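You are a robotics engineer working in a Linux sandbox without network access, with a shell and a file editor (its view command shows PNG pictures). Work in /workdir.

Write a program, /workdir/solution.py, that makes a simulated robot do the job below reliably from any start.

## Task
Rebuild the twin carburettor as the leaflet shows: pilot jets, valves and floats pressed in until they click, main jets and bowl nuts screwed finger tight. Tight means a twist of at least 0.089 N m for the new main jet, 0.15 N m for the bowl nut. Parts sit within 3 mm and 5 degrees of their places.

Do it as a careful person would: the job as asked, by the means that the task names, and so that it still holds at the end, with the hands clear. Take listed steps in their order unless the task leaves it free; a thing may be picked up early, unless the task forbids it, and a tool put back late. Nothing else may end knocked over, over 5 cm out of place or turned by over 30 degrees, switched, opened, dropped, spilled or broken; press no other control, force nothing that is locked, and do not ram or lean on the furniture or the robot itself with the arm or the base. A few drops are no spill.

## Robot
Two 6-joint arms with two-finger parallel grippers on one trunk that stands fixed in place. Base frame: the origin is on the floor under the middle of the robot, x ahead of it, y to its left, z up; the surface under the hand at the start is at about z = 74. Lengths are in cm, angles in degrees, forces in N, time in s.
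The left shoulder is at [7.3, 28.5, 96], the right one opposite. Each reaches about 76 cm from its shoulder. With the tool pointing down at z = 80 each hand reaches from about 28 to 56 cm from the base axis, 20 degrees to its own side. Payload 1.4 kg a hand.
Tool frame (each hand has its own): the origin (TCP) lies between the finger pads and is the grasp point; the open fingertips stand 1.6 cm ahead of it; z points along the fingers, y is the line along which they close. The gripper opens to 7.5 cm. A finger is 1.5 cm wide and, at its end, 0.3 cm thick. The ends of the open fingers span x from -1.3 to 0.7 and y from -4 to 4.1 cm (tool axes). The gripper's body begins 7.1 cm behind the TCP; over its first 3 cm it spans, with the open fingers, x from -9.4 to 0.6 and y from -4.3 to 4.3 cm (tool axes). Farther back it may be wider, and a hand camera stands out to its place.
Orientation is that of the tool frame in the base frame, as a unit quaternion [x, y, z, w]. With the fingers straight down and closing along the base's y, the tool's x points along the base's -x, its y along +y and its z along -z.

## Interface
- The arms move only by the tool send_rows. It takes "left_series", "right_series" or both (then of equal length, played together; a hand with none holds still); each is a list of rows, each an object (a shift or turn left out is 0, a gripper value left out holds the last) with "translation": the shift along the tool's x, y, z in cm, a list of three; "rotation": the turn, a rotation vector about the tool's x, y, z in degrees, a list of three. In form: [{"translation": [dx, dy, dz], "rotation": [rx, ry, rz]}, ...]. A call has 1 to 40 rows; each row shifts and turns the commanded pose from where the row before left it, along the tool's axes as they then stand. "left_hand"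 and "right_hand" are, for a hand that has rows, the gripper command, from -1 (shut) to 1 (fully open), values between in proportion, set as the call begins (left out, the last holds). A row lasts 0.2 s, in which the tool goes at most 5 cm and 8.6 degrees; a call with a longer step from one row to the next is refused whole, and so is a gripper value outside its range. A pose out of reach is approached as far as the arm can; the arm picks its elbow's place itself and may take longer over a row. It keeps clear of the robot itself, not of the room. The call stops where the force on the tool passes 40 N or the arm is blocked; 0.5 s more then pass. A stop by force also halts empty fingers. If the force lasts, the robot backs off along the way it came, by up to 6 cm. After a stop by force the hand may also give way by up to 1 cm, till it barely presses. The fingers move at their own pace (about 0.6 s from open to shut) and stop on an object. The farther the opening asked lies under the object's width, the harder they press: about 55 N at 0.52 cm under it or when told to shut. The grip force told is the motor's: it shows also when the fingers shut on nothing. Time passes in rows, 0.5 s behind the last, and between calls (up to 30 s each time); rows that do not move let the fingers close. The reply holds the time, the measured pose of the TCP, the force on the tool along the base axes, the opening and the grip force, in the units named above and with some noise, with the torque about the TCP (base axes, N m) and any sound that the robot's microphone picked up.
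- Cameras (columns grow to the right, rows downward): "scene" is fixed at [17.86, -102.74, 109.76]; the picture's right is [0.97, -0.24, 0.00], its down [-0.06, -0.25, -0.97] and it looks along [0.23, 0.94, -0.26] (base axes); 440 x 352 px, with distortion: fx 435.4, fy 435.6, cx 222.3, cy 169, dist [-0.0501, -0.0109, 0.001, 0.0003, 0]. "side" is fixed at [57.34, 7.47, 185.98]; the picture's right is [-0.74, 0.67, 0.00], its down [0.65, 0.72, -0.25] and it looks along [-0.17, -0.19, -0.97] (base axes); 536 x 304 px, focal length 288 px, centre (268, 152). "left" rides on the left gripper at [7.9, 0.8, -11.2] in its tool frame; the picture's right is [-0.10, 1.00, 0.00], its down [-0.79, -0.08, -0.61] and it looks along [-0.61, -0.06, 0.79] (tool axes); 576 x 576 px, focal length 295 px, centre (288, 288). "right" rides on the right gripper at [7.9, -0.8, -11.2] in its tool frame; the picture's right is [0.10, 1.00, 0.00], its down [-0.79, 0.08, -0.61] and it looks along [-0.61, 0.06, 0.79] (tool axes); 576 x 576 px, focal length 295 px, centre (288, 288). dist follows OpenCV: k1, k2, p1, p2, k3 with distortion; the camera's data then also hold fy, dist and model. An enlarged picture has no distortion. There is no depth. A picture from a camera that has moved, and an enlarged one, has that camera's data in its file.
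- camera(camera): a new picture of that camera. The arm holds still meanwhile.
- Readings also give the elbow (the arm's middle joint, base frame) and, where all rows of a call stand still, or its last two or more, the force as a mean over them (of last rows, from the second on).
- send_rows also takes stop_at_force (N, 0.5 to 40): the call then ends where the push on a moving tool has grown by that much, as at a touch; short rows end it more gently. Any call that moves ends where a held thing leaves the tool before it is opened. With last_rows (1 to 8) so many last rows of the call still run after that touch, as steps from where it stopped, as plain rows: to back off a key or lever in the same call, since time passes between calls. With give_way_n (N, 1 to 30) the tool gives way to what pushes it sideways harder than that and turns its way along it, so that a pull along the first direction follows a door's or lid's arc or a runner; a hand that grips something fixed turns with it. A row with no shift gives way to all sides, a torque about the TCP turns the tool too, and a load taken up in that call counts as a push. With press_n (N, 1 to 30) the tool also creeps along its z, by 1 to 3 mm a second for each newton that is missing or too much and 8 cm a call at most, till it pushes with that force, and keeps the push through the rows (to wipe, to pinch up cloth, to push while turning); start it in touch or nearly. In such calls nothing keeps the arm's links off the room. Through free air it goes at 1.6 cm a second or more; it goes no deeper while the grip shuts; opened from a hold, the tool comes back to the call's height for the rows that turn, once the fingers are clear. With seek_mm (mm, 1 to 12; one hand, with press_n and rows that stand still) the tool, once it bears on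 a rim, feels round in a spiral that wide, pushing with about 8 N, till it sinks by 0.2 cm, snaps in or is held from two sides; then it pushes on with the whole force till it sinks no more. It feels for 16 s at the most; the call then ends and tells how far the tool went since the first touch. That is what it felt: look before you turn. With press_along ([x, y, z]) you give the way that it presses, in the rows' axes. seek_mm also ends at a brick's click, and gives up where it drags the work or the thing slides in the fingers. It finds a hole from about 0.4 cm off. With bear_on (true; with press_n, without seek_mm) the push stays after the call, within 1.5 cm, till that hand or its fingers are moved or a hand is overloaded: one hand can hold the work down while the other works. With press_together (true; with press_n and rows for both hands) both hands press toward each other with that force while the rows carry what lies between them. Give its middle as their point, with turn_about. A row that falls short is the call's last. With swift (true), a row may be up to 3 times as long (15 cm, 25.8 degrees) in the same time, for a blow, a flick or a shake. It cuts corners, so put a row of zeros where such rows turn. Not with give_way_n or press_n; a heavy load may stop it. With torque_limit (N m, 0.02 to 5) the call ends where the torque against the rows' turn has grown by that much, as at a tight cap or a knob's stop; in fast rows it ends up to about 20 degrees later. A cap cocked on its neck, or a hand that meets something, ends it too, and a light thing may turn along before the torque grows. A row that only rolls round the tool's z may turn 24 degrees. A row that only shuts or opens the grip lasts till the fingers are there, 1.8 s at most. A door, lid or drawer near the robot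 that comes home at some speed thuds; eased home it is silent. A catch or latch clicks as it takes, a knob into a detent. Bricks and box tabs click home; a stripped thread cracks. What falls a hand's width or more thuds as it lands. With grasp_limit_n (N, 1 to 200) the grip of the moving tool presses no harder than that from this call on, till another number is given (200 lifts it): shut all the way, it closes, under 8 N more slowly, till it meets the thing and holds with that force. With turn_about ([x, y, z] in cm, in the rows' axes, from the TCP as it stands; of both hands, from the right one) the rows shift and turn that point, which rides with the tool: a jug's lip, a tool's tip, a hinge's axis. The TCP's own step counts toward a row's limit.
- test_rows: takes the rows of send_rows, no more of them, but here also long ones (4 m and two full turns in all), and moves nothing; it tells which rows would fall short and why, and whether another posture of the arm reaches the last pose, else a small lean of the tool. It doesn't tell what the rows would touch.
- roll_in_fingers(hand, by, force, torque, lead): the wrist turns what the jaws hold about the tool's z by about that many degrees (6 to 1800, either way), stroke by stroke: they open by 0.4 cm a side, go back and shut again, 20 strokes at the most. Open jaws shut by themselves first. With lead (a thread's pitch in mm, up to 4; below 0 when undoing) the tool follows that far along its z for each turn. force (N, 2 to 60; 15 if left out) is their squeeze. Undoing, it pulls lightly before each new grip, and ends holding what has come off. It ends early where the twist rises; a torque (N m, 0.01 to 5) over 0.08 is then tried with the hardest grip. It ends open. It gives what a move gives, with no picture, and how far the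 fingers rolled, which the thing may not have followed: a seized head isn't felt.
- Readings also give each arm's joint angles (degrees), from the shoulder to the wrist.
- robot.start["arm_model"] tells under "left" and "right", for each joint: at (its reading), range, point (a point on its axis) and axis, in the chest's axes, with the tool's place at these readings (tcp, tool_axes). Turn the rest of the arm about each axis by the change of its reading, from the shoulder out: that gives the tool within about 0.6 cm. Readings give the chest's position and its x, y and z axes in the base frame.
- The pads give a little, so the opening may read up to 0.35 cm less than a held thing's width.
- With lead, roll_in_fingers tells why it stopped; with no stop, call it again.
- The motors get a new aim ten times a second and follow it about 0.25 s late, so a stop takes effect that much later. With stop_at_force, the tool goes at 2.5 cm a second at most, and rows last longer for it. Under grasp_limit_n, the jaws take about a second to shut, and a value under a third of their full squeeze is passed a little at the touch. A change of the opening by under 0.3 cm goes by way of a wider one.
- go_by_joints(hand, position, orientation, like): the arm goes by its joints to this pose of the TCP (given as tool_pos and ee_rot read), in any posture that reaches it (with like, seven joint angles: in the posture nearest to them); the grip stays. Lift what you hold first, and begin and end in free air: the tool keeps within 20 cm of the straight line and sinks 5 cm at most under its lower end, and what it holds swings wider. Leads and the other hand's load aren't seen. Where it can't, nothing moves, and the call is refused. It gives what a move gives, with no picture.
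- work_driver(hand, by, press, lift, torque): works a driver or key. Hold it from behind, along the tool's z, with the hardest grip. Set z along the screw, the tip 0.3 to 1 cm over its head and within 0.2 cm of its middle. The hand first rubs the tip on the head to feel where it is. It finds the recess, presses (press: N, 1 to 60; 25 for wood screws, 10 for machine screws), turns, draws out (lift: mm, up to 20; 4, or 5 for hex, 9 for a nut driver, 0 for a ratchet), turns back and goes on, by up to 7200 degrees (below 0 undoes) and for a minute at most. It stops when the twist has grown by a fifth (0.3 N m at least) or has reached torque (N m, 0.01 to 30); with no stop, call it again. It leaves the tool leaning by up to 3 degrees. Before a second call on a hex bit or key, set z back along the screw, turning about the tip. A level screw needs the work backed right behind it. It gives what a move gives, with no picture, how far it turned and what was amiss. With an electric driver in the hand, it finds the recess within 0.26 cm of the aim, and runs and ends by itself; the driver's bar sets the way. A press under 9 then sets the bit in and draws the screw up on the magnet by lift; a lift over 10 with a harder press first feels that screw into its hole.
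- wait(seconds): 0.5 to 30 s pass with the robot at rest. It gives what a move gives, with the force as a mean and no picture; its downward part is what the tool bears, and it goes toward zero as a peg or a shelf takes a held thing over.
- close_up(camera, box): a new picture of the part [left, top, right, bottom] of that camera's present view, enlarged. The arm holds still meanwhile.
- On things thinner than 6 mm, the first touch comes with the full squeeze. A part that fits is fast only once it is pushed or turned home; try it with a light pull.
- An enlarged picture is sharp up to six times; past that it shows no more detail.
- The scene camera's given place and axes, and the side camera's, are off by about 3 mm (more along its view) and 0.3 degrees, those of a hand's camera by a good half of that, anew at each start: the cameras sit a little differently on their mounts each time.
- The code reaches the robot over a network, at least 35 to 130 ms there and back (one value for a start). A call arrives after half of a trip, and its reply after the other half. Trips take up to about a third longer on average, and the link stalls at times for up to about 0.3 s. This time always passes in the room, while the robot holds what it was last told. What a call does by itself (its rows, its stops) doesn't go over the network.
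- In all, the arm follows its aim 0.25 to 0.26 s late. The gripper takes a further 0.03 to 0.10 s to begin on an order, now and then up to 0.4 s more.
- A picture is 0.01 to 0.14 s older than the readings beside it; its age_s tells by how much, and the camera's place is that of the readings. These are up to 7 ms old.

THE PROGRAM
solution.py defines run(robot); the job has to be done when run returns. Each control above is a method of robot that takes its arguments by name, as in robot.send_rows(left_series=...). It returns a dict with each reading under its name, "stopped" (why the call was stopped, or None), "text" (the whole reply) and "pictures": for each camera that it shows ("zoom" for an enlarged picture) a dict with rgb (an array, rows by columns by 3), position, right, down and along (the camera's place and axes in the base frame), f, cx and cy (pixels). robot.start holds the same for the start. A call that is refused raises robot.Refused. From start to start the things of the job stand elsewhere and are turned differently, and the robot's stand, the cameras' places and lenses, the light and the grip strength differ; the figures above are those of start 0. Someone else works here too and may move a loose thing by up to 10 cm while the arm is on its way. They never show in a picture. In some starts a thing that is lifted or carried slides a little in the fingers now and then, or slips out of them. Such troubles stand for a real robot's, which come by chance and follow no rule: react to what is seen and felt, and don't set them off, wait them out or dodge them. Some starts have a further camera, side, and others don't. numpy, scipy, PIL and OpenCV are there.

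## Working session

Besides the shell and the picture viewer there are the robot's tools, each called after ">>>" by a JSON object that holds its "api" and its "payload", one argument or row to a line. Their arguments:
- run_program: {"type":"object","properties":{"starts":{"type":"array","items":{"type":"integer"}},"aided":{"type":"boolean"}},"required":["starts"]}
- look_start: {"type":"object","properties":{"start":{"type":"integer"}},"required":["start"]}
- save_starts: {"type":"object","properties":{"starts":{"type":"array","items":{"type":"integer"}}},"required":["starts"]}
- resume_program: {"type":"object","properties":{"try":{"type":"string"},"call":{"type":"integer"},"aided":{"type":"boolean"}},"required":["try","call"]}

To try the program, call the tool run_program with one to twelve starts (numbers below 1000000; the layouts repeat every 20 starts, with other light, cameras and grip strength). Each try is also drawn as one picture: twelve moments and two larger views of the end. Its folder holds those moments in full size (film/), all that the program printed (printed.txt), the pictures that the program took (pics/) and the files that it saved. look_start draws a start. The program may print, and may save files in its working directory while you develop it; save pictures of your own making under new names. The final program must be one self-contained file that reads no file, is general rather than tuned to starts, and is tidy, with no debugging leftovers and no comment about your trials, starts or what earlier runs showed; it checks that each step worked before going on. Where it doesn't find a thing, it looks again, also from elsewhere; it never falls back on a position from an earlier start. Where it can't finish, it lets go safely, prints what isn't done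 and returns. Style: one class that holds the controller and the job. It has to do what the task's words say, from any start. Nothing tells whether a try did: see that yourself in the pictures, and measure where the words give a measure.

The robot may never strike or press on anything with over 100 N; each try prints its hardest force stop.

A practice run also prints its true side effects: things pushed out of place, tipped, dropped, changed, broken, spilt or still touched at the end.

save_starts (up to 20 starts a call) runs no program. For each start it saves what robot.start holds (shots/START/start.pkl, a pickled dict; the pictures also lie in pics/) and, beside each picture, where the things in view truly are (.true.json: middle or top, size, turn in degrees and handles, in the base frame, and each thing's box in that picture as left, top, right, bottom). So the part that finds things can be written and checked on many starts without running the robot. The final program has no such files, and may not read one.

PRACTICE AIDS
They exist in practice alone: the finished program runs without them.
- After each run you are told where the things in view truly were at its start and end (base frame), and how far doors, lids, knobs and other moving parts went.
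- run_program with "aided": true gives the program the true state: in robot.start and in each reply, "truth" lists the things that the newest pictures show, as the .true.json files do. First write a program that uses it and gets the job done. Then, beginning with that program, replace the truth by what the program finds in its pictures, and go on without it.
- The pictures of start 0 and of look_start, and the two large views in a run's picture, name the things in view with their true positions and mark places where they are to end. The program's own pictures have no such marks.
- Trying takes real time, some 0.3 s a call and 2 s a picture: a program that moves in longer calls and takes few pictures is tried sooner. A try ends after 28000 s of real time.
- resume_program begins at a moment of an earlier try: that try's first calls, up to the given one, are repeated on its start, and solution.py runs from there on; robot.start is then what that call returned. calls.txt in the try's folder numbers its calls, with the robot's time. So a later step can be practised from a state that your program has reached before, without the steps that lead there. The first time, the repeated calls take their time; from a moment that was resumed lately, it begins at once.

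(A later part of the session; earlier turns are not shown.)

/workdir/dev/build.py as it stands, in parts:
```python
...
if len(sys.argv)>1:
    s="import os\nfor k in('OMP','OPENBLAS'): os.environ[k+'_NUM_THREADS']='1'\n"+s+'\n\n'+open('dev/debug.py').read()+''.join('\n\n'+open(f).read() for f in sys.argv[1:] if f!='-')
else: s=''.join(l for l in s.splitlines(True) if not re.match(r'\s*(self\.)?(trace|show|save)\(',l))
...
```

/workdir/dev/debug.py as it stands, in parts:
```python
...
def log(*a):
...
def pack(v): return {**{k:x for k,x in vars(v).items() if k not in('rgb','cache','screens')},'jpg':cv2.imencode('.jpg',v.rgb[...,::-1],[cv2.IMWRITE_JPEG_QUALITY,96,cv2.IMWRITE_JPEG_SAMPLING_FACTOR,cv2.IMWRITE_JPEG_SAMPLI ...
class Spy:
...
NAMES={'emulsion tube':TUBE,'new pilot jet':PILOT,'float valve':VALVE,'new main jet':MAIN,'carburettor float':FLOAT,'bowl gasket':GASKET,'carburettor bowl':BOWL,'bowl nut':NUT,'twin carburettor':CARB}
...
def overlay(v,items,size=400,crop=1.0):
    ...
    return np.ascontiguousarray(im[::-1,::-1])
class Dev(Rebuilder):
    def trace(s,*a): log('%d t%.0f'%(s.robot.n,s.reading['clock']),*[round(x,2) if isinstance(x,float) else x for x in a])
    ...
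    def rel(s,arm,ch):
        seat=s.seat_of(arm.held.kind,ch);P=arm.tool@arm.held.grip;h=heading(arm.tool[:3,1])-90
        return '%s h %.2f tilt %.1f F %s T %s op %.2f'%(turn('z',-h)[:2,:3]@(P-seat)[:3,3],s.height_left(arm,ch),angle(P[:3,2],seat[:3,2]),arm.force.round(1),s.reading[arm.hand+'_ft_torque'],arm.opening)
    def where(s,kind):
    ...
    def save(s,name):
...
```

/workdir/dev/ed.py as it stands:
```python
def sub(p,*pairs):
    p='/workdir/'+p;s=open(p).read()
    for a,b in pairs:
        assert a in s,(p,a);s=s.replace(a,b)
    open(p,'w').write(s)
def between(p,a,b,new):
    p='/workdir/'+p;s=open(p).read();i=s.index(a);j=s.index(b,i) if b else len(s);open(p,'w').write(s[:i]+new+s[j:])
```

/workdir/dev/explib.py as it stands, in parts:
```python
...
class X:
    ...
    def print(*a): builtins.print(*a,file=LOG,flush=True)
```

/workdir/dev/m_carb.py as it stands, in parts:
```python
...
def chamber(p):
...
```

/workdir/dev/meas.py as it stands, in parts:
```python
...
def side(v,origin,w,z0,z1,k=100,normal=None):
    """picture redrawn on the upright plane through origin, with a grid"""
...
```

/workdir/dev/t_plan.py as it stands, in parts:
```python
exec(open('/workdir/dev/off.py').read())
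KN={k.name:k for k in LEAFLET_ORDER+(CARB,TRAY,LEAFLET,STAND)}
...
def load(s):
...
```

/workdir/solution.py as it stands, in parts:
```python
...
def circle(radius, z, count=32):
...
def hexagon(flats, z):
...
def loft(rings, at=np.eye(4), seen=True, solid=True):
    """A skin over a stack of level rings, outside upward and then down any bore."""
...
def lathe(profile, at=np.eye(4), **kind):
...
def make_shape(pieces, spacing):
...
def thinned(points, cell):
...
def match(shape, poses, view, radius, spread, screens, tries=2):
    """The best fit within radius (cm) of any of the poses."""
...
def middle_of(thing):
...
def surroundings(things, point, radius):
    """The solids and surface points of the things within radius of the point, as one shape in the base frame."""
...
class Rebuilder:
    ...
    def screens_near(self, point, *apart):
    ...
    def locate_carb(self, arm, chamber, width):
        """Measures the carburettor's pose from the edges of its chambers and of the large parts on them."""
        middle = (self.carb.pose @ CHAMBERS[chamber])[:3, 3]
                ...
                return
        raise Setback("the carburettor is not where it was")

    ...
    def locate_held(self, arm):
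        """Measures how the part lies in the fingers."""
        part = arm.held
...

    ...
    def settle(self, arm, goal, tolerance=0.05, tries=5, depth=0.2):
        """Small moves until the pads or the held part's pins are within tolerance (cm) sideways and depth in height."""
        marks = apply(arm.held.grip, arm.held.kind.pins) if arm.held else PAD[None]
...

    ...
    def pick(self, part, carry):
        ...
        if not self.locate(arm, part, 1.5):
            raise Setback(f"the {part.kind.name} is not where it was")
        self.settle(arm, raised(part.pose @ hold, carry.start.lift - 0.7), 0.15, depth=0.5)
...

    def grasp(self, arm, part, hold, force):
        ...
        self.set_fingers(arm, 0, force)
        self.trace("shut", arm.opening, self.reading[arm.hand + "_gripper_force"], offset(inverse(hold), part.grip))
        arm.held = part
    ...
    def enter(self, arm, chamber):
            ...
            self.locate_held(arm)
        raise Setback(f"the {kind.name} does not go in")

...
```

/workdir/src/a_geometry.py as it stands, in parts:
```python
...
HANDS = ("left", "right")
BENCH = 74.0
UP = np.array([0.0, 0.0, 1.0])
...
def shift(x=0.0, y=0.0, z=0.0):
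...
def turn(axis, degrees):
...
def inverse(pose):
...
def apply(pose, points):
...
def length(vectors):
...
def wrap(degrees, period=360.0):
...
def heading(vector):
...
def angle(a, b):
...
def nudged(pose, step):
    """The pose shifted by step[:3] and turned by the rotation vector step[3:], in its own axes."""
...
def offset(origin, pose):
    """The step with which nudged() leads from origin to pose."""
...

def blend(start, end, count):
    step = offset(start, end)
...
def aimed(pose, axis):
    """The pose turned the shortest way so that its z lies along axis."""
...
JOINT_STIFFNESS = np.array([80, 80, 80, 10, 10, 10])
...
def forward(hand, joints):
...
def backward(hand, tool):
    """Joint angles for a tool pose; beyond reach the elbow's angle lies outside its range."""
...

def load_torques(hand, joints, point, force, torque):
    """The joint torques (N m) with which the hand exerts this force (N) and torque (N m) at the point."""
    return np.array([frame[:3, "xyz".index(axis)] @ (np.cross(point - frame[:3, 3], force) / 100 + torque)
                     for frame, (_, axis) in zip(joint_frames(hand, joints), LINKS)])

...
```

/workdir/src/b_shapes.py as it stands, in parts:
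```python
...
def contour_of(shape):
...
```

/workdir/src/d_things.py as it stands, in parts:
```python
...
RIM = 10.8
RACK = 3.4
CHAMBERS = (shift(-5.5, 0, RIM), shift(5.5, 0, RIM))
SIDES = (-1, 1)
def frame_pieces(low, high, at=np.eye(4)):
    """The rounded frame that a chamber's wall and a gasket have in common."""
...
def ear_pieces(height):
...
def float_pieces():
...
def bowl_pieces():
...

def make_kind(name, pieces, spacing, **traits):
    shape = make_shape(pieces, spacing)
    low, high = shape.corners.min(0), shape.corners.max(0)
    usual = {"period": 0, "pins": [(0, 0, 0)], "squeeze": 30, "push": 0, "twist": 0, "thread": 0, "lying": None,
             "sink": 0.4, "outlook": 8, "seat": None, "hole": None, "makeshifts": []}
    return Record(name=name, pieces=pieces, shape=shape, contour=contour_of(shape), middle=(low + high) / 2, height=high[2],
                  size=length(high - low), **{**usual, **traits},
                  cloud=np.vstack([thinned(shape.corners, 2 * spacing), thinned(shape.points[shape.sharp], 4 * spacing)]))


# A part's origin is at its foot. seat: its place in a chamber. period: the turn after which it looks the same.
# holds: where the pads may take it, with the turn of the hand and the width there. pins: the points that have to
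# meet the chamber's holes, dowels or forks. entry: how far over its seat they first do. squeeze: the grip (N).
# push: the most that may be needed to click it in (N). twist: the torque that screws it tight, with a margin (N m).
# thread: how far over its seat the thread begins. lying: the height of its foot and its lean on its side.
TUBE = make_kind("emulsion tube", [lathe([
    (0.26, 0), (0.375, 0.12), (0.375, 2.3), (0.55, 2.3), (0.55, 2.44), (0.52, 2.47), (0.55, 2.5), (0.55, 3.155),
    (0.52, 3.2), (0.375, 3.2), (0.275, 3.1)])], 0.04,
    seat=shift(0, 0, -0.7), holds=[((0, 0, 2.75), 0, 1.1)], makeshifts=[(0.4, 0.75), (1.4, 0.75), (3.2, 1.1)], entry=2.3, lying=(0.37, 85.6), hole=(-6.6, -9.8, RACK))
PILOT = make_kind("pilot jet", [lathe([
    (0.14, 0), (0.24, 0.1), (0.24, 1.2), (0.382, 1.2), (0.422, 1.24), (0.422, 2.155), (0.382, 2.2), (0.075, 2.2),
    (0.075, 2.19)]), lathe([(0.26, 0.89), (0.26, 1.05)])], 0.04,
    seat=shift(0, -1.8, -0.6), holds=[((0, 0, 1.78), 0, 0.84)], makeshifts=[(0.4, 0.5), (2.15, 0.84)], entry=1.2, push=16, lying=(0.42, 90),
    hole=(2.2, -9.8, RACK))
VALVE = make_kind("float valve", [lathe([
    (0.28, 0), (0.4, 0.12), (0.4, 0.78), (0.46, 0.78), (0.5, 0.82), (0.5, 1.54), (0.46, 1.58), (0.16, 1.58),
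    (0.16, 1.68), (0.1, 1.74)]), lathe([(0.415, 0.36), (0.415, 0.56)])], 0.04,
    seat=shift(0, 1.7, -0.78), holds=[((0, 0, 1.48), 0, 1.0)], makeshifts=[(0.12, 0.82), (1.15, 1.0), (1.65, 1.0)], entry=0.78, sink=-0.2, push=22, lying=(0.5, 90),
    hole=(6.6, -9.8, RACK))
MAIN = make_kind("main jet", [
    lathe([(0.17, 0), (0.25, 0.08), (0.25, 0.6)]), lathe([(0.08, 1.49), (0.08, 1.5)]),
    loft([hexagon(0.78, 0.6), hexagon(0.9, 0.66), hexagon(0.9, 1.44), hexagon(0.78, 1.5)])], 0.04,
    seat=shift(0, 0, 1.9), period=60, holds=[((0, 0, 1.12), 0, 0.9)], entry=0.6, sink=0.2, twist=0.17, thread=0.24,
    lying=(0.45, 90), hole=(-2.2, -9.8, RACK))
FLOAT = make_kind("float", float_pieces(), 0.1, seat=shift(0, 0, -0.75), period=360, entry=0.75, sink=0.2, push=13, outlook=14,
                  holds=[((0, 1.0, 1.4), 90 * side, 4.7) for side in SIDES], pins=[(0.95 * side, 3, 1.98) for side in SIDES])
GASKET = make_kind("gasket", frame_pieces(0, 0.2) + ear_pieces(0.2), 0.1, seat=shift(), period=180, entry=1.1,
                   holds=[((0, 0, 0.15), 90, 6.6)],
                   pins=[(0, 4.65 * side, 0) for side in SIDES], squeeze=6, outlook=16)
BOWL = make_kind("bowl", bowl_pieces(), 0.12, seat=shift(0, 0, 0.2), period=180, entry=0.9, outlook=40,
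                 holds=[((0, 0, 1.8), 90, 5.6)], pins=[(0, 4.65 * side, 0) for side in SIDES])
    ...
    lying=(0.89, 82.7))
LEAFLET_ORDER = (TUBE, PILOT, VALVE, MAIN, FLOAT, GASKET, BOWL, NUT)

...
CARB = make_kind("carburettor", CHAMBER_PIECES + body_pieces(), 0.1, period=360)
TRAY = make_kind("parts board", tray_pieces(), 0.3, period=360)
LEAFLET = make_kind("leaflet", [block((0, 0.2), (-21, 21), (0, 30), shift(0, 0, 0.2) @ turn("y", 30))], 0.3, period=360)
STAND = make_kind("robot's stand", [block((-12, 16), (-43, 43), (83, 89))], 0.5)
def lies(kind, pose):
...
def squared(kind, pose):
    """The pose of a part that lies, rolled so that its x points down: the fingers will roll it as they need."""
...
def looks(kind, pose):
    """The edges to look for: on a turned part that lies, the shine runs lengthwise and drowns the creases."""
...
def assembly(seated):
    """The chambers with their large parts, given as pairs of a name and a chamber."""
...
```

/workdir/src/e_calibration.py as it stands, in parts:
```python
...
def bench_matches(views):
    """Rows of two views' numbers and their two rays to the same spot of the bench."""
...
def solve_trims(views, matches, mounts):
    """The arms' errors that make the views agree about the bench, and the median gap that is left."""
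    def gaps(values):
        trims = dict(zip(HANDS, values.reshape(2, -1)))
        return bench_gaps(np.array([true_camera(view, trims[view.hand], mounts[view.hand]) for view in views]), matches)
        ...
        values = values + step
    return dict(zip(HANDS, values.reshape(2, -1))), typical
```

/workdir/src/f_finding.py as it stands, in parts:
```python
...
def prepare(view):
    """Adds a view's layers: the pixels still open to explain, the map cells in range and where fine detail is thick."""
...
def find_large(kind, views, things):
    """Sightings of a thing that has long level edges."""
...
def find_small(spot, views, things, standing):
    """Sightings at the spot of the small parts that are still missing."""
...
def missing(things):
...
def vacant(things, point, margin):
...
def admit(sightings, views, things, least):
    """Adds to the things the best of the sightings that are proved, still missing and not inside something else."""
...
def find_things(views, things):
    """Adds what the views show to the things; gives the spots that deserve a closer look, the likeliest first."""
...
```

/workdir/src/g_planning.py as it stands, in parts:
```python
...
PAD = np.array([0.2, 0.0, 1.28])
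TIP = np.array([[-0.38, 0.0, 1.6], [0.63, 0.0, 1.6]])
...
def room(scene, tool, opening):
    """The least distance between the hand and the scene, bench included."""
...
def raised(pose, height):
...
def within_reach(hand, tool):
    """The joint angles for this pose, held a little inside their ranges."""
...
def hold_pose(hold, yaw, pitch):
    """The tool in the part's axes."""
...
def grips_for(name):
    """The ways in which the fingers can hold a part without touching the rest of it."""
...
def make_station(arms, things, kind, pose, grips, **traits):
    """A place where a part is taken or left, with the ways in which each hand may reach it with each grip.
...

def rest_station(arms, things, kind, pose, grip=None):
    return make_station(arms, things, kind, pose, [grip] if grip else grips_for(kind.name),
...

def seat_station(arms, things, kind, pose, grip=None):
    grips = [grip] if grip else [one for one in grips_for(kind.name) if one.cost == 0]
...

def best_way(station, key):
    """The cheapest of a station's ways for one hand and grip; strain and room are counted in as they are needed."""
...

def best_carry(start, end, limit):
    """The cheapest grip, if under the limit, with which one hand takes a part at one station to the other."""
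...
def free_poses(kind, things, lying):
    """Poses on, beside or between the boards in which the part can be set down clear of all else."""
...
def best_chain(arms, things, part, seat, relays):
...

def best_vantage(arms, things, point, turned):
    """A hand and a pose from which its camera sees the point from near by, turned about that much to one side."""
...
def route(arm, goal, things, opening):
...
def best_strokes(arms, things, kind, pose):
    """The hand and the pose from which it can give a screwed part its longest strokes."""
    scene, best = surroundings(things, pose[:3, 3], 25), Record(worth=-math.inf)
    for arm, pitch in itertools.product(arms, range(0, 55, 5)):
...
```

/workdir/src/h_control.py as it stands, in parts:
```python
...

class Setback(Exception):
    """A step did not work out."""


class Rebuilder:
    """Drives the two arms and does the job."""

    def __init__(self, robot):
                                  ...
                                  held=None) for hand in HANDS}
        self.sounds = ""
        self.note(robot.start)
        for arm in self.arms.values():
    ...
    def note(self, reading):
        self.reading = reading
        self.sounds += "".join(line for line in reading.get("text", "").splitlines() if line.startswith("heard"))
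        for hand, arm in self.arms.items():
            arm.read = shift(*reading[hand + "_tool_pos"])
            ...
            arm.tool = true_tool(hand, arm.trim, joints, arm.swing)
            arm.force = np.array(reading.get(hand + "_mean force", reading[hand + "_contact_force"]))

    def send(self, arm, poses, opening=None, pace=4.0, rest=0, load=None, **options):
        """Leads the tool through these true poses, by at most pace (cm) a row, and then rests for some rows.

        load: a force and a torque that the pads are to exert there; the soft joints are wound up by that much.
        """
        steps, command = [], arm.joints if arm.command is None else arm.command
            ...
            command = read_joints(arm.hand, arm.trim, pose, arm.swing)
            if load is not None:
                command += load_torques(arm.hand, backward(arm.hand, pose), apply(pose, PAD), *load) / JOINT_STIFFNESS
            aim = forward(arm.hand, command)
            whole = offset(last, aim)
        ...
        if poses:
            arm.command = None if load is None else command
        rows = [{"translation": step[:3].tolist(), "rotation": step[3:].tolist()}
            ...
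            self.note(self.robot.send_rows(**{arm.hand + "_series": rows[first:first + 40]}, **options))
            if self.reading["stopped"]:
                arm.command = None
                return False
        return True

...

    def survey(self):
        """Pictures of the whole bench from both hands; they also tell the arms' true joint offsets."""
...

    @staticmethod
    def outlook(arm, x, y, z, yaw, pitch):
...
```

```bash
cd /workdir && cat > /tmp/e.py <<'EOF'
import sys;sys.path.insert(0,'/workdir/dev')
from ed import *
sub('src/h_control.py',('''class Setback(Exception):
    """A step did not work out."""


''',''),
('"""Drives the two arms and does the job."""','"""Drives the two arms and does the job. A step that does not work out raises RuntimeError."""'),
('''        self.sounds = ""
''','''        self.things, self.carb, self.clicked = [Record(kind=STAND, pose=np.eye(4), chamber=None)], None, False
        self.chance = np.random.default_rng(0)
'''),
('''        self.sounds += "".join(line for line in reading.get("text", "").splitlines() if line.startswith("heard"))
''','''        self.clicked |= any(line.startswith("heard") and ("snap" in line or "click" in line)
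                            for line in reading.get("text", "").splitlines())
'''),
('''            arm.force = np.array(reading.get(hand + "_mean force", reading[hand + "_contact_force"]))
''',''),
('''        load: a force and a torque that the pads are to exert there; the soft joints are wound up by that much.
''','''        load: the push (N) with which the pads are to bear down there; the soft joints are wound up by that much.
        Tells whether it got through; any stop but that by a torque limit is a failure.
'''),
("rest=0, load=None,","rest=0, load=0,"),
('''            if load is not None:
                command += load_torques(arm.hand, backward(arm.hand, pose), apply(pose, PAD), *load) / JOINT_STIFFNESS
''','''            if load:
                command += load_torques(arm.hand, backward(arm.hand, pose), apply(pose, PAD), -load * UP) / JOINT_STIFFNESS
'''),
("arm.command = None if load is None else command","arm.command = command if load else None"),
('''            if self.reading["stopped"]:
                arm.command = None
                return False
''','''            if why := self.reading["stopped"]:
                arm.command = None
                if "torque grew" in why:
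                    return False
                raise RuntimeError(why)
'''))
sub('src/a_geometry.py',('''def load_torques(hand, joints, point, force, torque):
    """The joint torques (N m) with which the hand exerts this force (N) and torque (N m) at the point."""
    return np.array([frame[:3, "xyz".index(axis)] @ (np.cross(point - frame[:3, 3], force) / 100 + torque)
''','''def load_torques(hand, joints, point, force):
    """The joint torques (N m) with which the hand exerts this force (N) at the point."""
    return np.array([frame[:3, "xyz".index(axis)] @ np.cross(point - frame[:3, 3], force) / 100
'''))
between('src/h_control.py','    def survey(self):','    @staticmethod','''    def survey(self, scatter):
        """Pictures of the whole bench from both hands, taken from poses that stray by scatter (0 to 1)."""
        views = []
        for arm in self.arms.values():
            self.swing_to(arm, self.outlook(arm, *PARKED), opening=7.5)
        for arm in self.arms.values():
            for outlook in OUTLOOKS:
                pose = self.outlook(arm, *outlook + scatter * self.chance.uniform(-1, 1, 5) * [0, 4, 0, 15, 0])
                self.swing_to(arm, forward(arm.hand, within_reach(arm.hand, pose)) if scatter else pose, rest=3)
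                views += [self.picture(arm, [left, 0, left + 300, 300]) for left in (0, 276)]
            self.swing_to(arm, self.outlook(arm, *PARKED))
        return views

    def calibrate(self, views):
        """Finds the joints' offsets and the cameras' true places, and corrects the views by them."""
        self.find_mounts(views)
        matches = bench_matches(views)
        if len(matches) < 60:
            raise RuntimeError("the bench shows too little pattern to calibrate the arms")
        trims = solve_trims(views, matches, {hand: arm.mount for hand, arm in self.arms.items()})
        for hand, arm in self.arms.items():
            arm.trim = trims[hand]
        self.find_mounts(views)
        self.note(self.reading)
        for view in views:
            self.placed(view)

''')
sub('src/e_calibration.py',("agree about the bench, and the median gap that is left.","agree about the bench."),("values.reshape(2, -1))), typical","values.reshape(2, -1)))"))
sub('src/g_planning.py',('''def seat_station(''','''def free_opening(station, way):
    """The widest opening at which the fingers keep as well clear of other things as of the part."""
    least = min(0.0, way.room) - 0.02
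    spares = [spare for spare in (1.4, 1.1, 0.8, 0.55) if room(station.scene, way.tool, way.width + 1.6 * spare) > least]
    return min(7.5, way.width + max(spares, default=station.spare))


def seat_station('''),
("    scene, best = surroundings(things, pose[:3, 3], 25), Record(worth=-math.inf)","    scene, best = surroundings(things, pose[:3, 3], 25), Record(worth=-math.inf, hand=None)"))
sub('src/d_things.py',("period=180, entry=1.1,","period=180, entry=1.65, sink=1.25,"),("period=180, entry=0.9,","period=180, entry=1.45, sink=1.0,"))
EOF
python /tmp/e.py
cat > src/i_handling.py <<'EOF'
    # ------------------------------------------------------------ keeping track of things

    def others(self, *apart):
        return [thing for thing in self.things if not any(thing is one for one in apart)]

    def loose(self, kind):
        return [thing for thing in self.things if thing.kind is kind and thing.chamber is None]

    def seat_of(self, kind, chamber):
        return self.carb.pose @ CHAMBERS[chamber] @ kind.seat

    def large_seated(self):
        """The large parts on the carburettor, and the shape of its chambers with them."""
        large = [thing for thing in self.things if thing.chamber is not None and not thing.kind.lying]
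        return large, assembly(tuple((thing.kind.name, thing.chamber) for thing in large))

    def move_carb(self, pose):
        change = pose @ inverse(self.carb.pose)
        for thing in self.things:
            if thing is self.carb or thing.chamber is not None:
                thing.pose = change @ thing.pose

    def search(self, wanted, attempt):
        """Looks over the bench for the things of the job, and then closely at doubtful spots for those still missing."""
        self.use(None)
        views = self.survey(min(attempt, 1))
        if self.carb is None:
            self.calibrate(views)
        for view in views:
            prepare(view)
        self.things = [thing for thing in self.things
                       if thing.kind in (STAND, CARB, LEAFLET) or thing.pose[2, 3] > BENCH + RIM - 2]
        if self.carb:
            found = [one for one in find_large(Record(**{**vars(CARB), "shape": self.large_seated()[1]}), views, self.things[:1])
                     if one.proof > 0.42 and one.pose[:3, 0] @ self.carb.pose[:3, 0] > 0]
            self.move_carb(max(found, key=lambda one: one.proof, default=self.carb).pose)
        spots = find_things(views, self.things)
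        del views
        self.trace("FOUND", [kind.name for kind in missing(self.things)], np.round(spots[:8], 1).tolist())
        self.carb = next((thing for thing in self.things if thing.kind is CARB), None)
        if self.carb is None:
            raise RuntimeError("the carburettor is not to be seen")
        for count, spot in enumerate(spots):
            lacking = any(kind.lying for kind in missing(self.things))
            if lacking and count < (8 if self.loose(wanted) else 8 + 4 * attempt) and vacant(self.things, spot, 0.5):
                self.inspect(spot)
        self.save("search")
        if not self.loose(wanted) and wanted in missing(self.things):
            raise RuntimeError(f"no {wanted.name} is to be seen")

    def go_and_see(self, point, turned):
        """Brings a hand's camera near the point; gives that arm, or None where there is no such place."""
        vantage = best_vantage(self.arms.values(), self.things, point, turned)
        if vantage:
            self.travel(self.use(vantage.hand), vantage.tool, 7.5)
        return vantage and self.arms[vantage.hand]

    def inspect(self, spot):
        """Looks at the spot from two sides, and takes note of a small part that stands or lies there."""
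        views = [self.look(arm, spot, 9) for turned in (-45, 45) if (arm := self.go_and_see(spot, turned))]
        found = [one for standing in (True, False) for one in find_small(spot, views, self.things, standing) if views]
        self.show("inspect", views, spot, found)
        admit(found, [], self.things, 0.5)

    def locate(self, arm, part, radius):
        """Looks for a resting part within radius of where it is thought to be; tells whether it is there."""
        kind, middle = part.kind, middle_of(part)
        view = self.look(arm, middle, kind.size + 2 * radius)
        if lies(kind, part.pose):
            poses, spread = [spun(part.pose, shift(*middle), yaw) for yaw in (0, -7, 7)], [0.08, 0.3, 0.3, 5, 2, 15]
        else:
            lean = 0.5 if kind.lying and abs(part.pose[2, 2]) > 0.995 else 5
            poses, spread = [part.pose], [0.3, 0.3, 0.15, lean, lean, 6]
        poses = [pose @ turn("z", yaw) for pose in poses for yaw in ((0, -15, 15, 30) if kind.period == 60 else (0,))]
        found = match(looks(kind, part.pose), poses, view, radius, spread[:5] + [spread[5] if kind.period else 0],
                      screens_near(self.others(part), middle))
        self.show("locate", view, looks(kind, part.pose), part.pose, found)
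        if found.share > 0.4:
            part.pose = squared(kind, found.pose)
        return found.share > 0.4

    def locate_carb(self, arm, chamber, width):
        """Measures the carburettor's pose from the edges of its chambers and of the large parts on them."""
        middle, (large, shape) = (self.carb.pose @ CHAMBERS[chamber])[:3, 3], self.large_seated()
        screens = screens_near(self.others(self.carb, arm.held, *large), middle)
        if arm.held:
            screens.append((arm.held.kind.shape, arm.tool @ arm.held.grip, 0.05))
        level = shift(*middle[:2], BENCH + RIM) @ turn("z", heading(self.carb.pose[:3, 0]))
        for reach, yaws, size in ((0.8, (0,), width), (3, range(-6, 7, 2), max(width, 24))):
            view = self.look(arm, middle, size)
            found = match(shape, [level @ turn("z", yaw) @ inverse(CHAMBERS[chamber]) for yaw in yaws], view, reach,
                          [0.3, 0.3, 0.2, 0.4, 0.4, 1], screens)
            self.show("carb", view, shape, self.carb.pose, found)
            if found.share > 0.4:
                self.move_carb(found.pose)
                return
        raise RuntimeError("the carburettor is not where it was")

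    def locate_held(self, arm):
        """Measures how the part lies in the fingers."""
        part, kind = arm.held, arm.held.kind
        middle = apply(arm.tool @ part.grip, kind.middle)
        for margin, most in ((0.8, 24), (2.0, 60)):
            view = self.look(arm, middle, kind.size + 2 * margin)
            poses = [view.tool @ shift(*PAD) @ turn("y", swung) @ shift(*-PAD) @ part.grip for swung in range(-most, most + 1, 6)]
            found = match(kind.shape, poses, view, margin, [0.2, 0.2, 0.2, 4, 4, 4 if kind.period else 0],
                          screens_near(self.others(part), middle))
            self.show("held", view, kind.shape, view.tool @ part.grip, found)
            if found.share > 0.4:
                part.grip = inverse(view.tool) @ found.pose
                return
        raise RuntimeError(f"the {kind.name} is not seen in the hand")

    # ------------------------------------------------------------ handling

    def travel(self, arm, goal, opening=None):
        self.send(arm, route(arm, goal, self.others(arm.held), max(arm.opening, opening or 0)), opening, rest=2)

    def use(self, hand):
        """Parks the other arm and gives this one."""
        for arm in self.arms.values():
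            parked = self.outlook(arm, *PARKED)
            if arm.hand != hand and length(arm.tool[:3, 3] - parked[:3, 3]) > 6:
                self.travel(arm, parked)
        return self.arms.get(hand)

    def settle(self, arm, goal, tolerance, depth=0.2, tries=5):
        """Small moves until the pads or the held part's pins are within tolerance (cm) sideways and depth in height."""
        marks = apply(arm.held.grip, arm.held.kind.pins) if arm.held else PAD[None]
        for attempt in range(tries):
            errors = apply(goal, marks) - apply(arm.tool, marks)
            if length(errors[:, :2]).max() < tolerance and abs(errors[:, 2]).max() < depth:
                return
            self.send(arm, [nudged(arm.tool, offset(arm.tool, goal) * (0.8 if attempt else 1))], pace=0.6)

    def pick(self, arm, part, carry):
        """Takes the part up as planned; tells False where it has to be planned anew."""
        take, station, planned = carry.take, carry.start, part.pose
        hold = inverse(planned) @ take.tool
        clear = apply(planned, part.kind.shape.corners)[:, 2].max() - apply(take.tool, TIP)[:, 2].min() + 0.4
        self.travel(arm, raised(take.tool, station.lift), free_opening(station, take))
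        for radius, heights in ((1.5, (clear, 0.25)), (0.6, (0,))):
            if not self.locate(arm, part, radius):
                self.things = self.others(part)
                raise RuntimeError(f"the {part.kind.name} is not where it was")
            if radius > 1 and not alike(planned, part.pose, 0.7, 10):
                return False
            for height in heights:
                self.settle(arm, raised(part.pose @ hold, height), *((0.1, 0.25) if height else (0.06, 0.08)))
        self.grasp(arm, part, take.width, part.kind.squeeze)
        self.send(arm, [raised(arm.tool, station.lift)], pace=0.8)
        return True

    def grasp(self, arm, part, width, force):
        """Shuts the fingers, which centre the part and turn a hexagon's flats to themselves."""
        grip = inverse(arm.tool) @ part.pose
        grip[1, 3] -= apply(grip, part.kind.middle)[1]
        part.grip, part.width = grip @ turn("z", heading(grip[1]) - 90 if part.kind.lying else 0), width
        self.send(arm, [], 0, rest=1, grasp_limit_n=force)
        self.trace("shut", arm.opening, self.reading[arm.hand + "_gripper_force"], apply(inverse(part.grip), PAD))
        if not 0.8 * width - 0.1 < arm.opening < min(1.2 * width, width + 0.4):
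            self.send(arm, [], max(width, arm.opening) + 0.5, rest=1)
            raise RuntimeError(f"the fingers missed the {part.kind.name}")
        arm.held = part

    def let_go(self, arm, spare, lift):
        part, tool = arm.held, arm.tool
        part.pose, arm.held = squared(part.kind, tool @ part.grip), None
        self.send(arm, [], part.width + spare, rest=1, grasp_limit_n=30)
        self.send(arm, [raised(tool, lift)], pace=0.6, rest=1)

    def bring(self, arm, station_at, pose):
        """Carries the held part until it hangs over the pose, however it lies or slides in the fingers."""
        part = arm.held
        for _ in range(4):
            station, planned = station_at([arm], self.others(part), part.kind, pose, part), part.grip
            way = best_way(station, (arm.hand, 0))
            if way.cost == math.inf:
                raise RuntimeError(f"the {part.kind.name} lies awkwardly in the fingers")
            self.trace("bring", way.cost, way.room, np.degrees(backward(arm.hand, way.tool)).round())
            self.travel(arm, raised(way.tool, station.lift))
            self.locate_held(arm)
            if alike(planned, part.grip, 0.3, 5):
                return
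        raise RuntimeError(f"the {part.kind.name} keeps sliding in the fingers")

    def over(self, arm, pose, height):
        """The tool pose that holds the part that high over the pose, or over the nearest one that looks the same."""
        kind, now = arm.held.kind, arm.tool @ arm.held.grip
        twist = heading((inverse(pose) @ aimed(now, pose[:3, 2]))[:3, 0])
        if kind.period >= 180:
            twist -= wrap(twist, kind.period)
        return raised(pose @ turn("z", twist) @ inverse(arm.held.grip), height)

    def height_over(self, arm, pose):
        pins = arm.held.kind.pins
        return float((apply(arm.tool @ arm.held.grip, pins) - apply(pose, pins))[:, 2].mean())

    def lower(self, arm, pose, height, most):
        """Lowers the held part step by step, bearing down with at most that many N; tells whether it got that low."""
        force = 0
        while (left := self.height_over(arm, pose)) > height and force <= most and not self.clicked:
            self.send(arm, [self.over(arm, pose, max(left - 0.45, height - 0.2))], pace=0.2, rest=1, load=force)
            self.trace("lower", force, self.rel(arm, pose))
            if self.height_over(arm, pose) > left - 0.15:
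                force += 1.7
        return left <= height or self.clicked

    def put_down(self, arm, pose):
        part, self.clicked = arm.held, False
        self.settle(arm, self.over(arm, pose, 0.6), 0.15)
        self.lower(arm, pose, -1.2, 2)
        self.send(arm, [arm.tool], pace=0.6)
        self.let_go(arm, 0.8, 3)
        if not self.locate(arm, part, 1.0):
            self.things = self.others(part)
            raise RuntimeError(f"the {part.kind.name} did not stay where it was put")

    # ------------------------------------------------------------ fitting

    def insert(self, arm, chamber):
        """Sets the held part into its seat or onto its thread, trying a little aside where it stands on a rim."""
        kind, self.clicked = arm.held.kind, False
        self.locate_carb(arm, chamber, kind.outlook + 3)
        seat = self.seat_of(kind, chamber)
        self.settle(arm, self.over(arm, seat, self.height_over(arm, seat) - 0.3), 0.15, 0.5, 2)
        asides = np.vstack([circle(0, 0, 2), circle(0.12, 0, 4)[[2, 0, 1, 3]], circle(0.22, 0, 6)])
        for aside in apply(turn("z", heading(arm.tool[:3, 1]) - 90), asides):
            self.settle(arm, self.over(arm, shift(*aside) @ self.seat_of(kind, chamber), kind.entry + 0.5), 0.12, tries=2)
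            self.locate_carb(arm, chamber, kind.outlook)
            seat = shift(*aside) @ self.seat_of(kind, chamber)
            self.settle(arm, self.over(arm, seat, kind.entry + 0.25), 0.05, tries=4)
            self.trace("hover", self.rel(arm, seat))
            if self.lower(arm, seat, kind.entry - kind.sink, 3.5) and self.push_home(arm, seat):
                return
            self.send(arm, [raised(arm.tool, kind.entry + 0.9 - self.height_over(arm, seat))], pace=0.5, rest=1)
            self.locate_held(arm)
        raise RuntimeError(f"the {kind.name} does not go in")

    def push_home(self, arm, seat):
        """Takes a part that has entered down to its stop; one that has to click is pushed harder until it does."""
        kind = arm.held.kind
        for force in range(4, kind.push + 1, 3) if kind.push else () if kind is GASKET else (0, 3):
            self.send(arm, [self.over(arm, seat, kind.thread)], pace=0.3, rest=3, load=force)
            self.trace("press", force, self.rel(arm, seat))
            if self.clicked:
                break
        self.send(arm, [arm.tool], pace=0.6)
        return self.clicked or not kind.push

    def check_seated(self, arm, part, chamber):
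        """Sees that the part sits in its place, looking from elsewhere too before it concludes that it doesn't."""
        kind, part.chamber = part.kind, None
        for turned in (None, -45, 45):
            arm = arm if turned is None else self.go_and_see(apply(part.pose, (0, 0, kind.height + 0.3)), turned)
            if arm:
                self.locate_carb(arm, chamber, kind.outlook + 3)
                seen, seat = self.locate(arm, part, 0.5), self.seat_of(kind, chamber)
                self.trace("SEATED?", seen, offset(seat, part.pose))
                if seen and length(middle_of(part) - apply(seat, kind.middle)) < 0.3 and angle(part.pose[:3, 2], seat[:3, 2]) < 5:
                    part.pose, part.chamber = seat, chamber
                    return
        raise RuntimeError(f"the {kind.name} does not sit in its place")

    def take_head(self, part):
        """Grips a part that stands on its thread, where the hand has the longest stroke before it."""
        kind, seat = part.kind, self.seat_of(part.kind, part.chamber)
        part.pose = raised(seat, np.clip(part.pose[2, 3] - seat[2, 3], 0, kind.thread)) @ turn(
            "z", heading((inverse(seat) @ part.pose)[:3, 0]))
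        plan = best_strokes(self.arms.values(), self.others(part), kind, part.pose)
        if plan.hand is None:
            raise RuntimeError(f"no hand has room to turn the {kind.name}")
        arm = self.use(plan.hand)
        self.travel(arm, raised(plan.tool, 1.6), kind.holds[0][2] + 1.2)
        for height, tolerance in ((0.3, 0.15), (0, 0.07)):
            if not self.locate(arm, part, 0.6):
                raise RuntimeError(f"the {kind.name} is not seen on its thread")
            yaw = heading(arm.tool[:3, 1]) - 90 - heading(part.pose[:3, 0])
            hold = hold_pose(kind.holds[0], yaw - wrap(yaw, 60), plan.pitch)
            self.settle(arm, raised(part.pose @ hold, height), tolerance, tolerance + 0.03, 3)
        self.grasp(arm, part, kind.holds[0][2], 50)
        return arm

    def stroke(self, arm):
        """Turns the held part clockwise as far as the arm can; tells whether it has borne its full twist.

        The joints' friction sets the stop by torque off early, so the last degrees are made in steps, each read at rest.
        """
        twist, axis = arm.held.kind.twist, aimed(arm.tool @ arm.held.grip, UP)
        start, firm = self.over(arm, axis, 0), 0
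        span = spin_range(arm, start, axis, -1, surroundings(self.others(arm.held), axis[:3, 3], 25), arm.opening)
        self.send(arm, [start], load=2)
        if not self.send(arm, [spun(start, axis, -degrees) for degrees in range(5, span + 1, 5)], load=2, torque_limit=twist):
            turned = wrap(heading(start[:3, 1]) - heading(arm.tool[:3, 1]) - 90) + 90
            while turned < span and firm < 2:
                turned += 3
                self.send(arm, [spun(start, axis, -turned)], rest=2, load=2)
                firm = firm + 1 if self.reading[arm.hand + "_ft_torque"][2] > twist else 0
                self.trace("tighten", turned, self.reading[arm.hand + "_ft_torque"][2], arm.opening)
        self.trace("stroke", span, wrap(heading(start[:3, 1]) - heading(arm.tool[:3, 1]) - 90) + 90, self.rel(arm, self.seat_of(arm.held.kind, arm.held.chamber)))
        self.send(arm, [arm.tool])
        return firm == 2

    def screw(self, part):
        """Screws a part that stands on its thread tight; gives the arm that did it."""
        for _ in range(30):
            arm = next((arm for arm in self.arms.values() if arm.held), None) or self.take_head(part)
            tight = self.stroke(arm)
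            self.let_go(arm, 1.2, 1.6)
            if tight:
                return arm
        raise RuntimeError(f"the {part.kind.name} does not get tight")
EOF
cat > src/j_job.py <<'EOF'
    # ------------------------------------------------------------ the job

    def next_carry(self, kind, chamber):
        """The part for this chamber and its next carry; of two parts, each goes where it is the easier to bring."""
        def chain(part, to, relays):
            return best_chain(self.arms.values(), self.others(part), part, self.seat_of(kind, to), relays)

        def trouble(part, to):
            return min(40, chain(part, to, 0).cost) + length((part.pose - self.seat_of(kind, to))[:3, 3]) / 20

        parts = self.loose(kind)
        if len(parts) > 1:
            parts.sort(key=lambda part: trouble(part, chamber) - trouble(part, 1 - chamber))
        for part in parts:
            if carries := chain(part, chamber, 3).carries:
                self.show("plan", part, carries)
                return part, carries[0], len(carries) == 1
        raise RuntimeError(f"no {kind.name} can be brought to its seat")

    def fetch(self, kind, chamber):
        """Brings a part of that kind over its seat; gives the arm that holds it."""
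        for _ in range(8):
            part, carry, last = self.next_carry(kind, chamber)
            arm = self.use(carry.hand)
            if not self.pick(arm, part, carry):
                continue
            self.bring(arm, seat_station if last else rest_station, carry.end.pose)
            if last:
                return arm
            self.put_down(arm, carry.end.pose)
        raise RuntimeError(f"the {kind.name} does not get to its seat")

    def install(self, kind, chamber):
        part = next((thing for thing in self.things if thing.kind is kind and thing.chamber == chamber), None)
        if part is None:
            arm = self.fetch(kind, chamber)
            part = arm.held
            self.insert(arm, chamber)
            part.chamber = chamber
            if not kind.twist:
                self.let_go(arm, kind.release, 3)
                self.check_seated(arm, part, chamber)
        if kind.twist:
            self.check_seated(self.screw(part), part, chamber)

    def free_hand(self, arm):
        """After a failure: draws the hand up, and sets what it still holds down on a free spot."""
        part = arm.held
        self.send(arm, [arm.tool], rest=8)
        if part and arm.opening < part.width / 2:
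            arm.held, self.things = None, self.others(part) if part.chamber is None else self.things
        elif part and part.chamber is not None:
            self.let_go(arm, part.kind.release, 1)
        self.send(arm, [forward(arm.hand, within_reach(arm.hand, raised(arm.tool, 3)))], pace=0.8)
        if arm.held:
            station, way = best_refuge(arm, self.others(part))
            self.travel(arm, raised(way.tool, station.lift))
            self.put_down(arm, station.pose)

    def free_hands(self):
        for arm, _ in itertools.product(self.arms.values(), range(3)):
            if arm.held or arm.tool[2, 3] < BENCH + RIM + 6 and _ == 0:
                self.attempt(self.free_hand, arm)

    def attempt(self, step, *arguments):
        """Tells whether the step worked out."""
        try:
            step(*arguments)
        except (RuntimeError, self.robot.Refused) as failure:
            print("Setback:", failure)
            self.trace("SETBACK", failure)
            return False
        return True

    def do_step(self, kind, chamber):
        for attempt in range(8):
            self.trace("=====", kind.name, chamber, attempt)
            known = attempt == 0 and self.loose(kind) or self.attempt(self.search, kind, attempt)
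            if known and self.attempt(self.install, kind, chamber):
                self.save(kind, chamber)
                return True
            self.free_hands()
        return False

    def rebuild(self):
        steps = list(itertools.product(LEAFLET_ORDER, (0, 1)))
        left = list(itertools.dropwhile(lambda step: self.do_step(*step), steps))
        self.attempt(self.use, None)
        print("Not done: " + ", ".join(f"{HANDS[chamber]} {kind.name}" for kind, chamber in left) if left
              else "The carburettor is rebuilt.")


def run(robot):
    Rebuilder(robot).rebuild()
EOF
cat > /tmp/e.py <<'EOF'
import sys;sys.path.insert(0,'/workdir/dev')
from ed import *
between('src/g_planning.py','def rest_station','def best_way','''def present_grip(held):
    return held and [Record(tool=inverse(held.grip), width=held.width, cost=0)]


def rest_station(arms, things, kind, pose, held=None):
    return make_station(arms, things, kind, pose, present_grip(held) or grips_for(kind.name),
                        lift=2.5 if kind.lying else 3.2, spare=0.3 if kind.lying else 0.6, least=-0.15)


def seat_station(arms, things, kind, pose, held=None):
    grips = present_grip(held) or [grip for grip in grips_for(kind.name) if grip.cost == 0]
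    return make_station(arms, things, kind, pose, grips, spare=0.0, least=-0.3 if held else -0.1,
                        lift=max(kind.entry + 1.2, (3 if kind.lying else 4.1) - kind.seat[2, 3]))


''')
sub('src/g_planning.py',('def best_carry(','''def free_opening(station, way):
    """The widest opening at which the fingers keep about as clear of other things as of the part."""
    least = min(0.0, way.room) - 0.02
    spares = (spare for spare in (1.4, 1.1, 0.8, 0.55) if room(station.scene, way.tool, way.width + 1.6 * spare) > least)
    return min(7.5, way.width + next(spares, station.spare))


def best_carry('''),
('def best_vantage(','''def best_refuge(arm, things):
    """The station and the way by which a hand most easily gets rid of what it holds."""
    part, options = arm.held, []
    for pose in free_poses(part.kind, things, True):
        station = rest_station([arm], things, part.kind, pose, part)
        options.append((station, best_way(station, (arm.hand, 0))))
    if all(way.cost == math.inf for _, way in options):
        raise RuntimeError(f"there is no place for the {part.kind.name}")
    return min(options, key=lambda option: option[1].cost)


def best_vantage('''))
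sub('src/i_handling.py',("if thing.kind in (STAND, CARB, LEAFLET) or thing","if thing.kind.seat is None and thing.kind is not TRAY or thing"),
("and wanted in missing(self.things):","and any(kind is wanted for kind in missing(self.things)):"),
("for standing in (True, False) for one in find_small(spot, views, self.things, standing) if views]","for standing in (True, False) if views for one in find_small(spot, views, self.things, standing)]"))
between('dev/debug.py','class Dev(Rebuilder):',None,'''KINDS={k.name:k for k in LEAFLET_ORDER+(CARB,TRAY,LEAFLET,STAND)}
lean=lambda t:math.degrees(math.atan2(-t[2,0],-t[2,2]))
def plain(things): return [{**vars(t),'kind':t.kind.name} for t in things]
def unplain(L): return [Record(**{**t,'kind':KINDS[t['kind']]}) for t in L]
class Dev(Rebuilder):
    def trace(s,*a): log('%d t%.0f'%(s.robot.n,s.reading['clock']),*[round(float(x),2) if isinstance(x,float) else x for x in a])
    def show(s,tag,*a):
        os.makedirs('v',exist_ok=True);n='v/%04d_%s'%(s.robot.n,tag)
        if tag=='plan':
            return s.trace('PLAN',middle_of(a[0]).round(1),'up %.2f'%a[0].pose[2,2],*['[%s %.0f/%.2f>%.0f/%.2f c%.0f @%s]'%(k.hand[0],lean(k.take.tool),k.take.room,lean(k.leave.tool),k.leave.room,k.cost,k.end.pose[:3,3].round(1)) for k in a[1]])
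        if tag=='inspect':
            pickle.dump(([pack(v) for v in a[0]],a[1],plain(s.things),s.robot.now),open(n+'.p','wb'))
            return s.trace('INSPECT',a[1].round(1),len(a[0]),*['%s %.2f %s %s;'%(t.kind.name,t.proof,middle_of(t).round(1),t.pose[:3,2].round(1)) for t in sorted(a[2],key=lambda t:-t.proof)[:3]])
        v,shape,before,f=a
        if v is None: return s.trace(tag,'NO VIEW')
        c=shift(*shape.points.mean(0));s.trace(tag,(f.pose@c-before@c)[:3,3],offset(before,f.pose)[3:].round(1),'share %.2f len %.1f'%(f.share,f.length))
        cv2.imwrite(n+'.jpg',overlay(v,[(shape,f.pose)])[...,::-1]);pickle.dump((pack(v),before,f.pose,plain(s.things),s.step),open(n+'.p','wb'))
    def rel(s,arm,seat):
        P=arm.tool@arm.held.grip;h=heading(arm.tool[:3,1])-90;R=s.reading
        return '%s h %.2f tilt %.1f F %s Tz %s op %.2f'%(turn('z',-h)[:2,:3]@(P-seat)[:3,3],s.height_over(arm,seat),angle(P[:3,2],seat[:3,2]),R.get(arm.hand+'_mean force',R[arm.hand+'_contact_force']),R[arm.hand+'_ft_torque'][2],arm.opening)
    def do_step(s,kind,ch):
        s.step=(kind.name,ch)
        return s.step in s.done or super().do_step(kind,ch)
    def save(s,name,ch=None):
        if ch is not None:
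            s.done.append(s.step);s.trace('DONE',name.name,ch,'cpu %.0f'%time.process_time(),[(t['centre'],t['tilt']) for t in s.robot.now if NAMES.get(t['name']) is name]);name=name.name.replace(' ','')+str(ch)
        pickle.dump(dict(arms={h:vars(a) for h,a in s.arms.items()},things=plain(s.things),done=s.done),open('state_%04d_%s.p'%(s.robot.n,name),'wb'))
    def restore(s,f):
        d=pickle.load(open(f,'rb'));s.things=unplain(d['things']);s.carb=[t for t in s.things if t.kind is CARB][0];s.done=d['done']
        for h,a in d['arms'].items(): s.arms[h]=Record(**a)
        s.note(s.reading)
def yaw_of(T): return heading(T[:3,1])-90
def START(): return int(os.getcwd().split('start')[-1].split('_')[0])
''')
EOF
python /tmp/e.py
cat > dev/x_full.py <<'EOF'
import traceback
RESUME=None
def run(robot):
    s=Dev(Spy(robot,int(RESUME.split('state_')[1][:4]) if RESUME else 0));s.done=[]
    try:
        if RESUME: s.restore(RESUME)
        s.rebuild()
    except Exception: log('CRASH',traceback.format_exc())
    s.trace('END',len(s.done),'cpu',time.process_time(),'mem',resource.getrusage(0).ru_maxrss//1024)
EOF
python dev/build.py dev/x_full.py && python -m pyflakes solution.py 2>/dev/null | head; df -h /workdir | tail -1; du -sh runs
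```

```text
1845 lines
/dev/vda        252G  3.5G   78G   5% /
2.1G	runs
```

```bash
cd /workdir && cat > /tmp/e.py <<'EOF'
import sys;sys.path.insert(0,'/workdir/dev')
from ed import *
sub('src/a_geometry.py',('def blend(','''def alike(one, other, distance, degrees):
    step = offset(one, other)
    return length(step[:3]) < distance and length(step[3:]) < degrees


def blend('''))
between('src/d_things.py','def make_kind(','LEAFLET_ORDER =','''def make_kind(name, pieces, spacing, **traits):
    """A kind of thing, with its origin at its foot. The traits of a part are:

    seat: its place in a chamber. period: the turn after which it looks the same (0 if round).
    holds: where the pads may take it, each with the turn of the hand and the width there.
    makeshifts: heights and widths of further holds that only serve to move it about.
    squeeze: the grip (N). release: how far the fingers may open in the chamber.
    pins: the points that have to meet the chamber's holes, dowels or forks. entry: how far over its seat they first do.
    sink: how far it has to go on from there to count as entered. outlook: how wide a picture shows its seat's setting.
    push: the most that may be needed to click it in (N). twist: the torque that screws it tight, with a margin (N m).
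    thread: how far over its seat the thread begins.
    lying: the height of its foot and its lean when it is on its side. hole: its place in a board's rack.
    """
    shape = make_shape(pieces, spacing)
    low, high = shape.corners.min(0), shape.corners.max(0)
    cloud = np.vstack([thinned(shape.corners, 2 * spacing), thinned(shape.points[shape.sharp], 4 * spacing)])
    usual = {"seat": None, "period": 0, "makeshifts": [], "squeeze": 30, "release": 0.8, "pins": [(0, 0, 0)],
             "sink": 0.4, "outlook": 8, "push": 0, "twist": 0, "thread": 0, "lying": None, "hole": None}
    return Record(name=name, pieces=pieces, shape=shape, contour=contour_of(shape), cloud=cloud,
                  middle=(low + high) / 2, height=high[2], size=length(high - low), **{**usual, **traits})


TUBE = make_kind("emulsion tube", [lathe([
    (0.26, 0), (0.375, 0.12), (0.375, 2.3), (0.55, 2.3), (0.55, 2.44), (0.52, 2.47), (0.55, 2.5), (0.55, 3.155),
    (0.52, 3.2), (0.375, 3.2), (0.275, 3.1)])], 0.04,
    seat=shift(0, 0, -0.7), holds=[((0, 0, 2.75), 0, 1.1)], makeshifts=[(0.4, 0.75), (1.4, 0.75), (3.2, 1.1)],
    release=0.3, entry=2.3, lying=(0.37, 85.6), hole=(-6.6, -9.8, RACK))
PILOT = make_kind("pilot jet", [lathe([
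    (0.14, 0), (0.24, 0.1), (0.24, 1.2), (0.382, 1.2), (0.422, 1.24), (0.422, 2.155), (0.382, 2.2), (0.075, 2.2),
    (0.075, 2.19)]), lathe([(0.26, 0.89), (0.26, 1.05)])], 0.04,
    seat=shift(0, -1.8, -0.6), holds=[((0, 0, 1.78), 0, 0.84)], makeshifts=[(0.4, 0.5), (2.15, 0.84)],
    release=0.3, entry=1.2, push=16, lying=(0.42, 90), hole=(2.2, -9.8, RACK))
VALVE = make_kind("float valve", [lathe([
    (0.28, 0), (0.4, 0.12), (0.4, 0.78), (0.46, 0.78), (0.5, 0.82), (0.5, 1.54), (0.46, 1.58), (0.16, 1.58),
    (0.16, 1.68), (0.1, 1.74)]), lathe([(0.415, 0.36), (0.415, 0.56)])], 0.04,
    seat=shift(0, 1.7, -0.78), holds=[((0, 0, 1.48), 0, 1.0)], makeshifts=[(0.12, 0.82), (1.15, 1.0), (1.65, 1.0)],
    release=0.1, entry=0.78, sink=-0.1, push=22, lying=(0.5, 90), hole=(6.6, -9.8, RACK))
MAIN = make_kind("main jet", [
    lathe([(0.17, 0), (0.25, 0.08), (0.25, 0.6)]), lathe([(0.08, 1.49), (0.08, 1.5)]),
    loft([hexagon(0.78, 0.6), hexagon(0.9, 0.66), hexagon(0.9, 1.44), hexagon(0.78, 1.5)])], 0.04,
    seat=shift(0, 0, 1.9), period=60, holds=[((0, 0, 1.12), 0, 0.9)], makeshifts=[(0.1, 0.5), (1.5, 0.9)],
    entry=0.6, sink=0.2, twist=0.18, thread=0.24, lying=(0.45, 90), hole=(-2.2, -9.8, RACK))
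FLOAT = make_kind(
    "float", float_pieces(), 0.1, seat=shift(0, 0, -0.75), period=360,
    holds=[((0, 1.0, 1.4), 90 * side, 4.7) for side in SIDES], pins=[(0.95 * side, 3, 1.98) for side in SIDES],
    entry=0.75, sink=0.2, outlook=14, push=13)
GASKET = make_kind(
    "gasket", frame_pieces(0, 0.2) + ear_pieces(0.2), 0.1, seat=shift(), period=180, holds=[((0, 0, 0.15), 90, 6.6)],
    squeeze=6, pins=[(0, 4.65 * side, 0) for side in SIDES], entry=1.65, sink=1.25, outlook=16)
BOWL = make_kind(
    "bowl", bowl_pieces(), 0.12, seat=shift(0, 0, 0.2), period=180, holds=[((0, 0, 1.8), 90, 5.6)],
    pins=[(0, 4.65 * side, 0) for side in SIDES], entry=1.45, sink=1.0, outlook=40)
NUT = make_kind("bowl nut", [
    lathe([(0.85, 0), (0.9, 0.05), (0.9, 2.77), (1.25, 2.77), (1.25, 2.89), (1.21, 2.93)]),
    lathe([(0.74, 0), (0.74, 0.01)]), loft([hexagon(1.7, 2.93), hexagon(1.7, 3.86), hexagon(1.58, 3.93)])], 0.06,
    seat=shift(0, 0, 0.93), period=60, holds=[((0, 0, 3.45), 0, 1.7)], makeshifts=[(0.6, 1.8), (1.6, 1.8)],
    entry=2.77, outlook=16, twist=0.3, thread=0.46, lying=(0.89, 82.7))
''')
EOF
python /tmp/e.py; python dev/build.py dev/x_full.py; cat > dev/lint.py <<'EOF'
import ast,builtins,sys,symtable,re
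s=open('solution.py').read();t=symtable.symtable(s,'s','exec');G={x.get_name() for x in t.get_symbols() if x.is_assigned() or x.is_imported() or x.is_namespace()}|set(dir(builtins))
def walk(t):
    for x in t.get_symbols():
        if x.is_global() and x.is_referenced() and x.get_name() not in G: print('undefined',x.get_name(),'in',t.get_name())
    for c in t.get_children(): walk(c)
walk(t)
for n in sorted(set(re.findall(r'def (\w+)',s))|set(re.findall(r'^([A-Z_]+) =',s,re.M))):
    if len(re.findall(r'\b%s\b'%n,s))<2: print('unused',n)
for n in set(re.findall(r'self\.(\w+)\(',s)):
    if 'def %s('%n not in s: print('no method',n)
EOF
python dev/lint.py
```

```text
1861 lines
unused CHAMBER_PAIR
unused START
unused __getattr__
unused cast
unused from_truth
unused yaw_of
```

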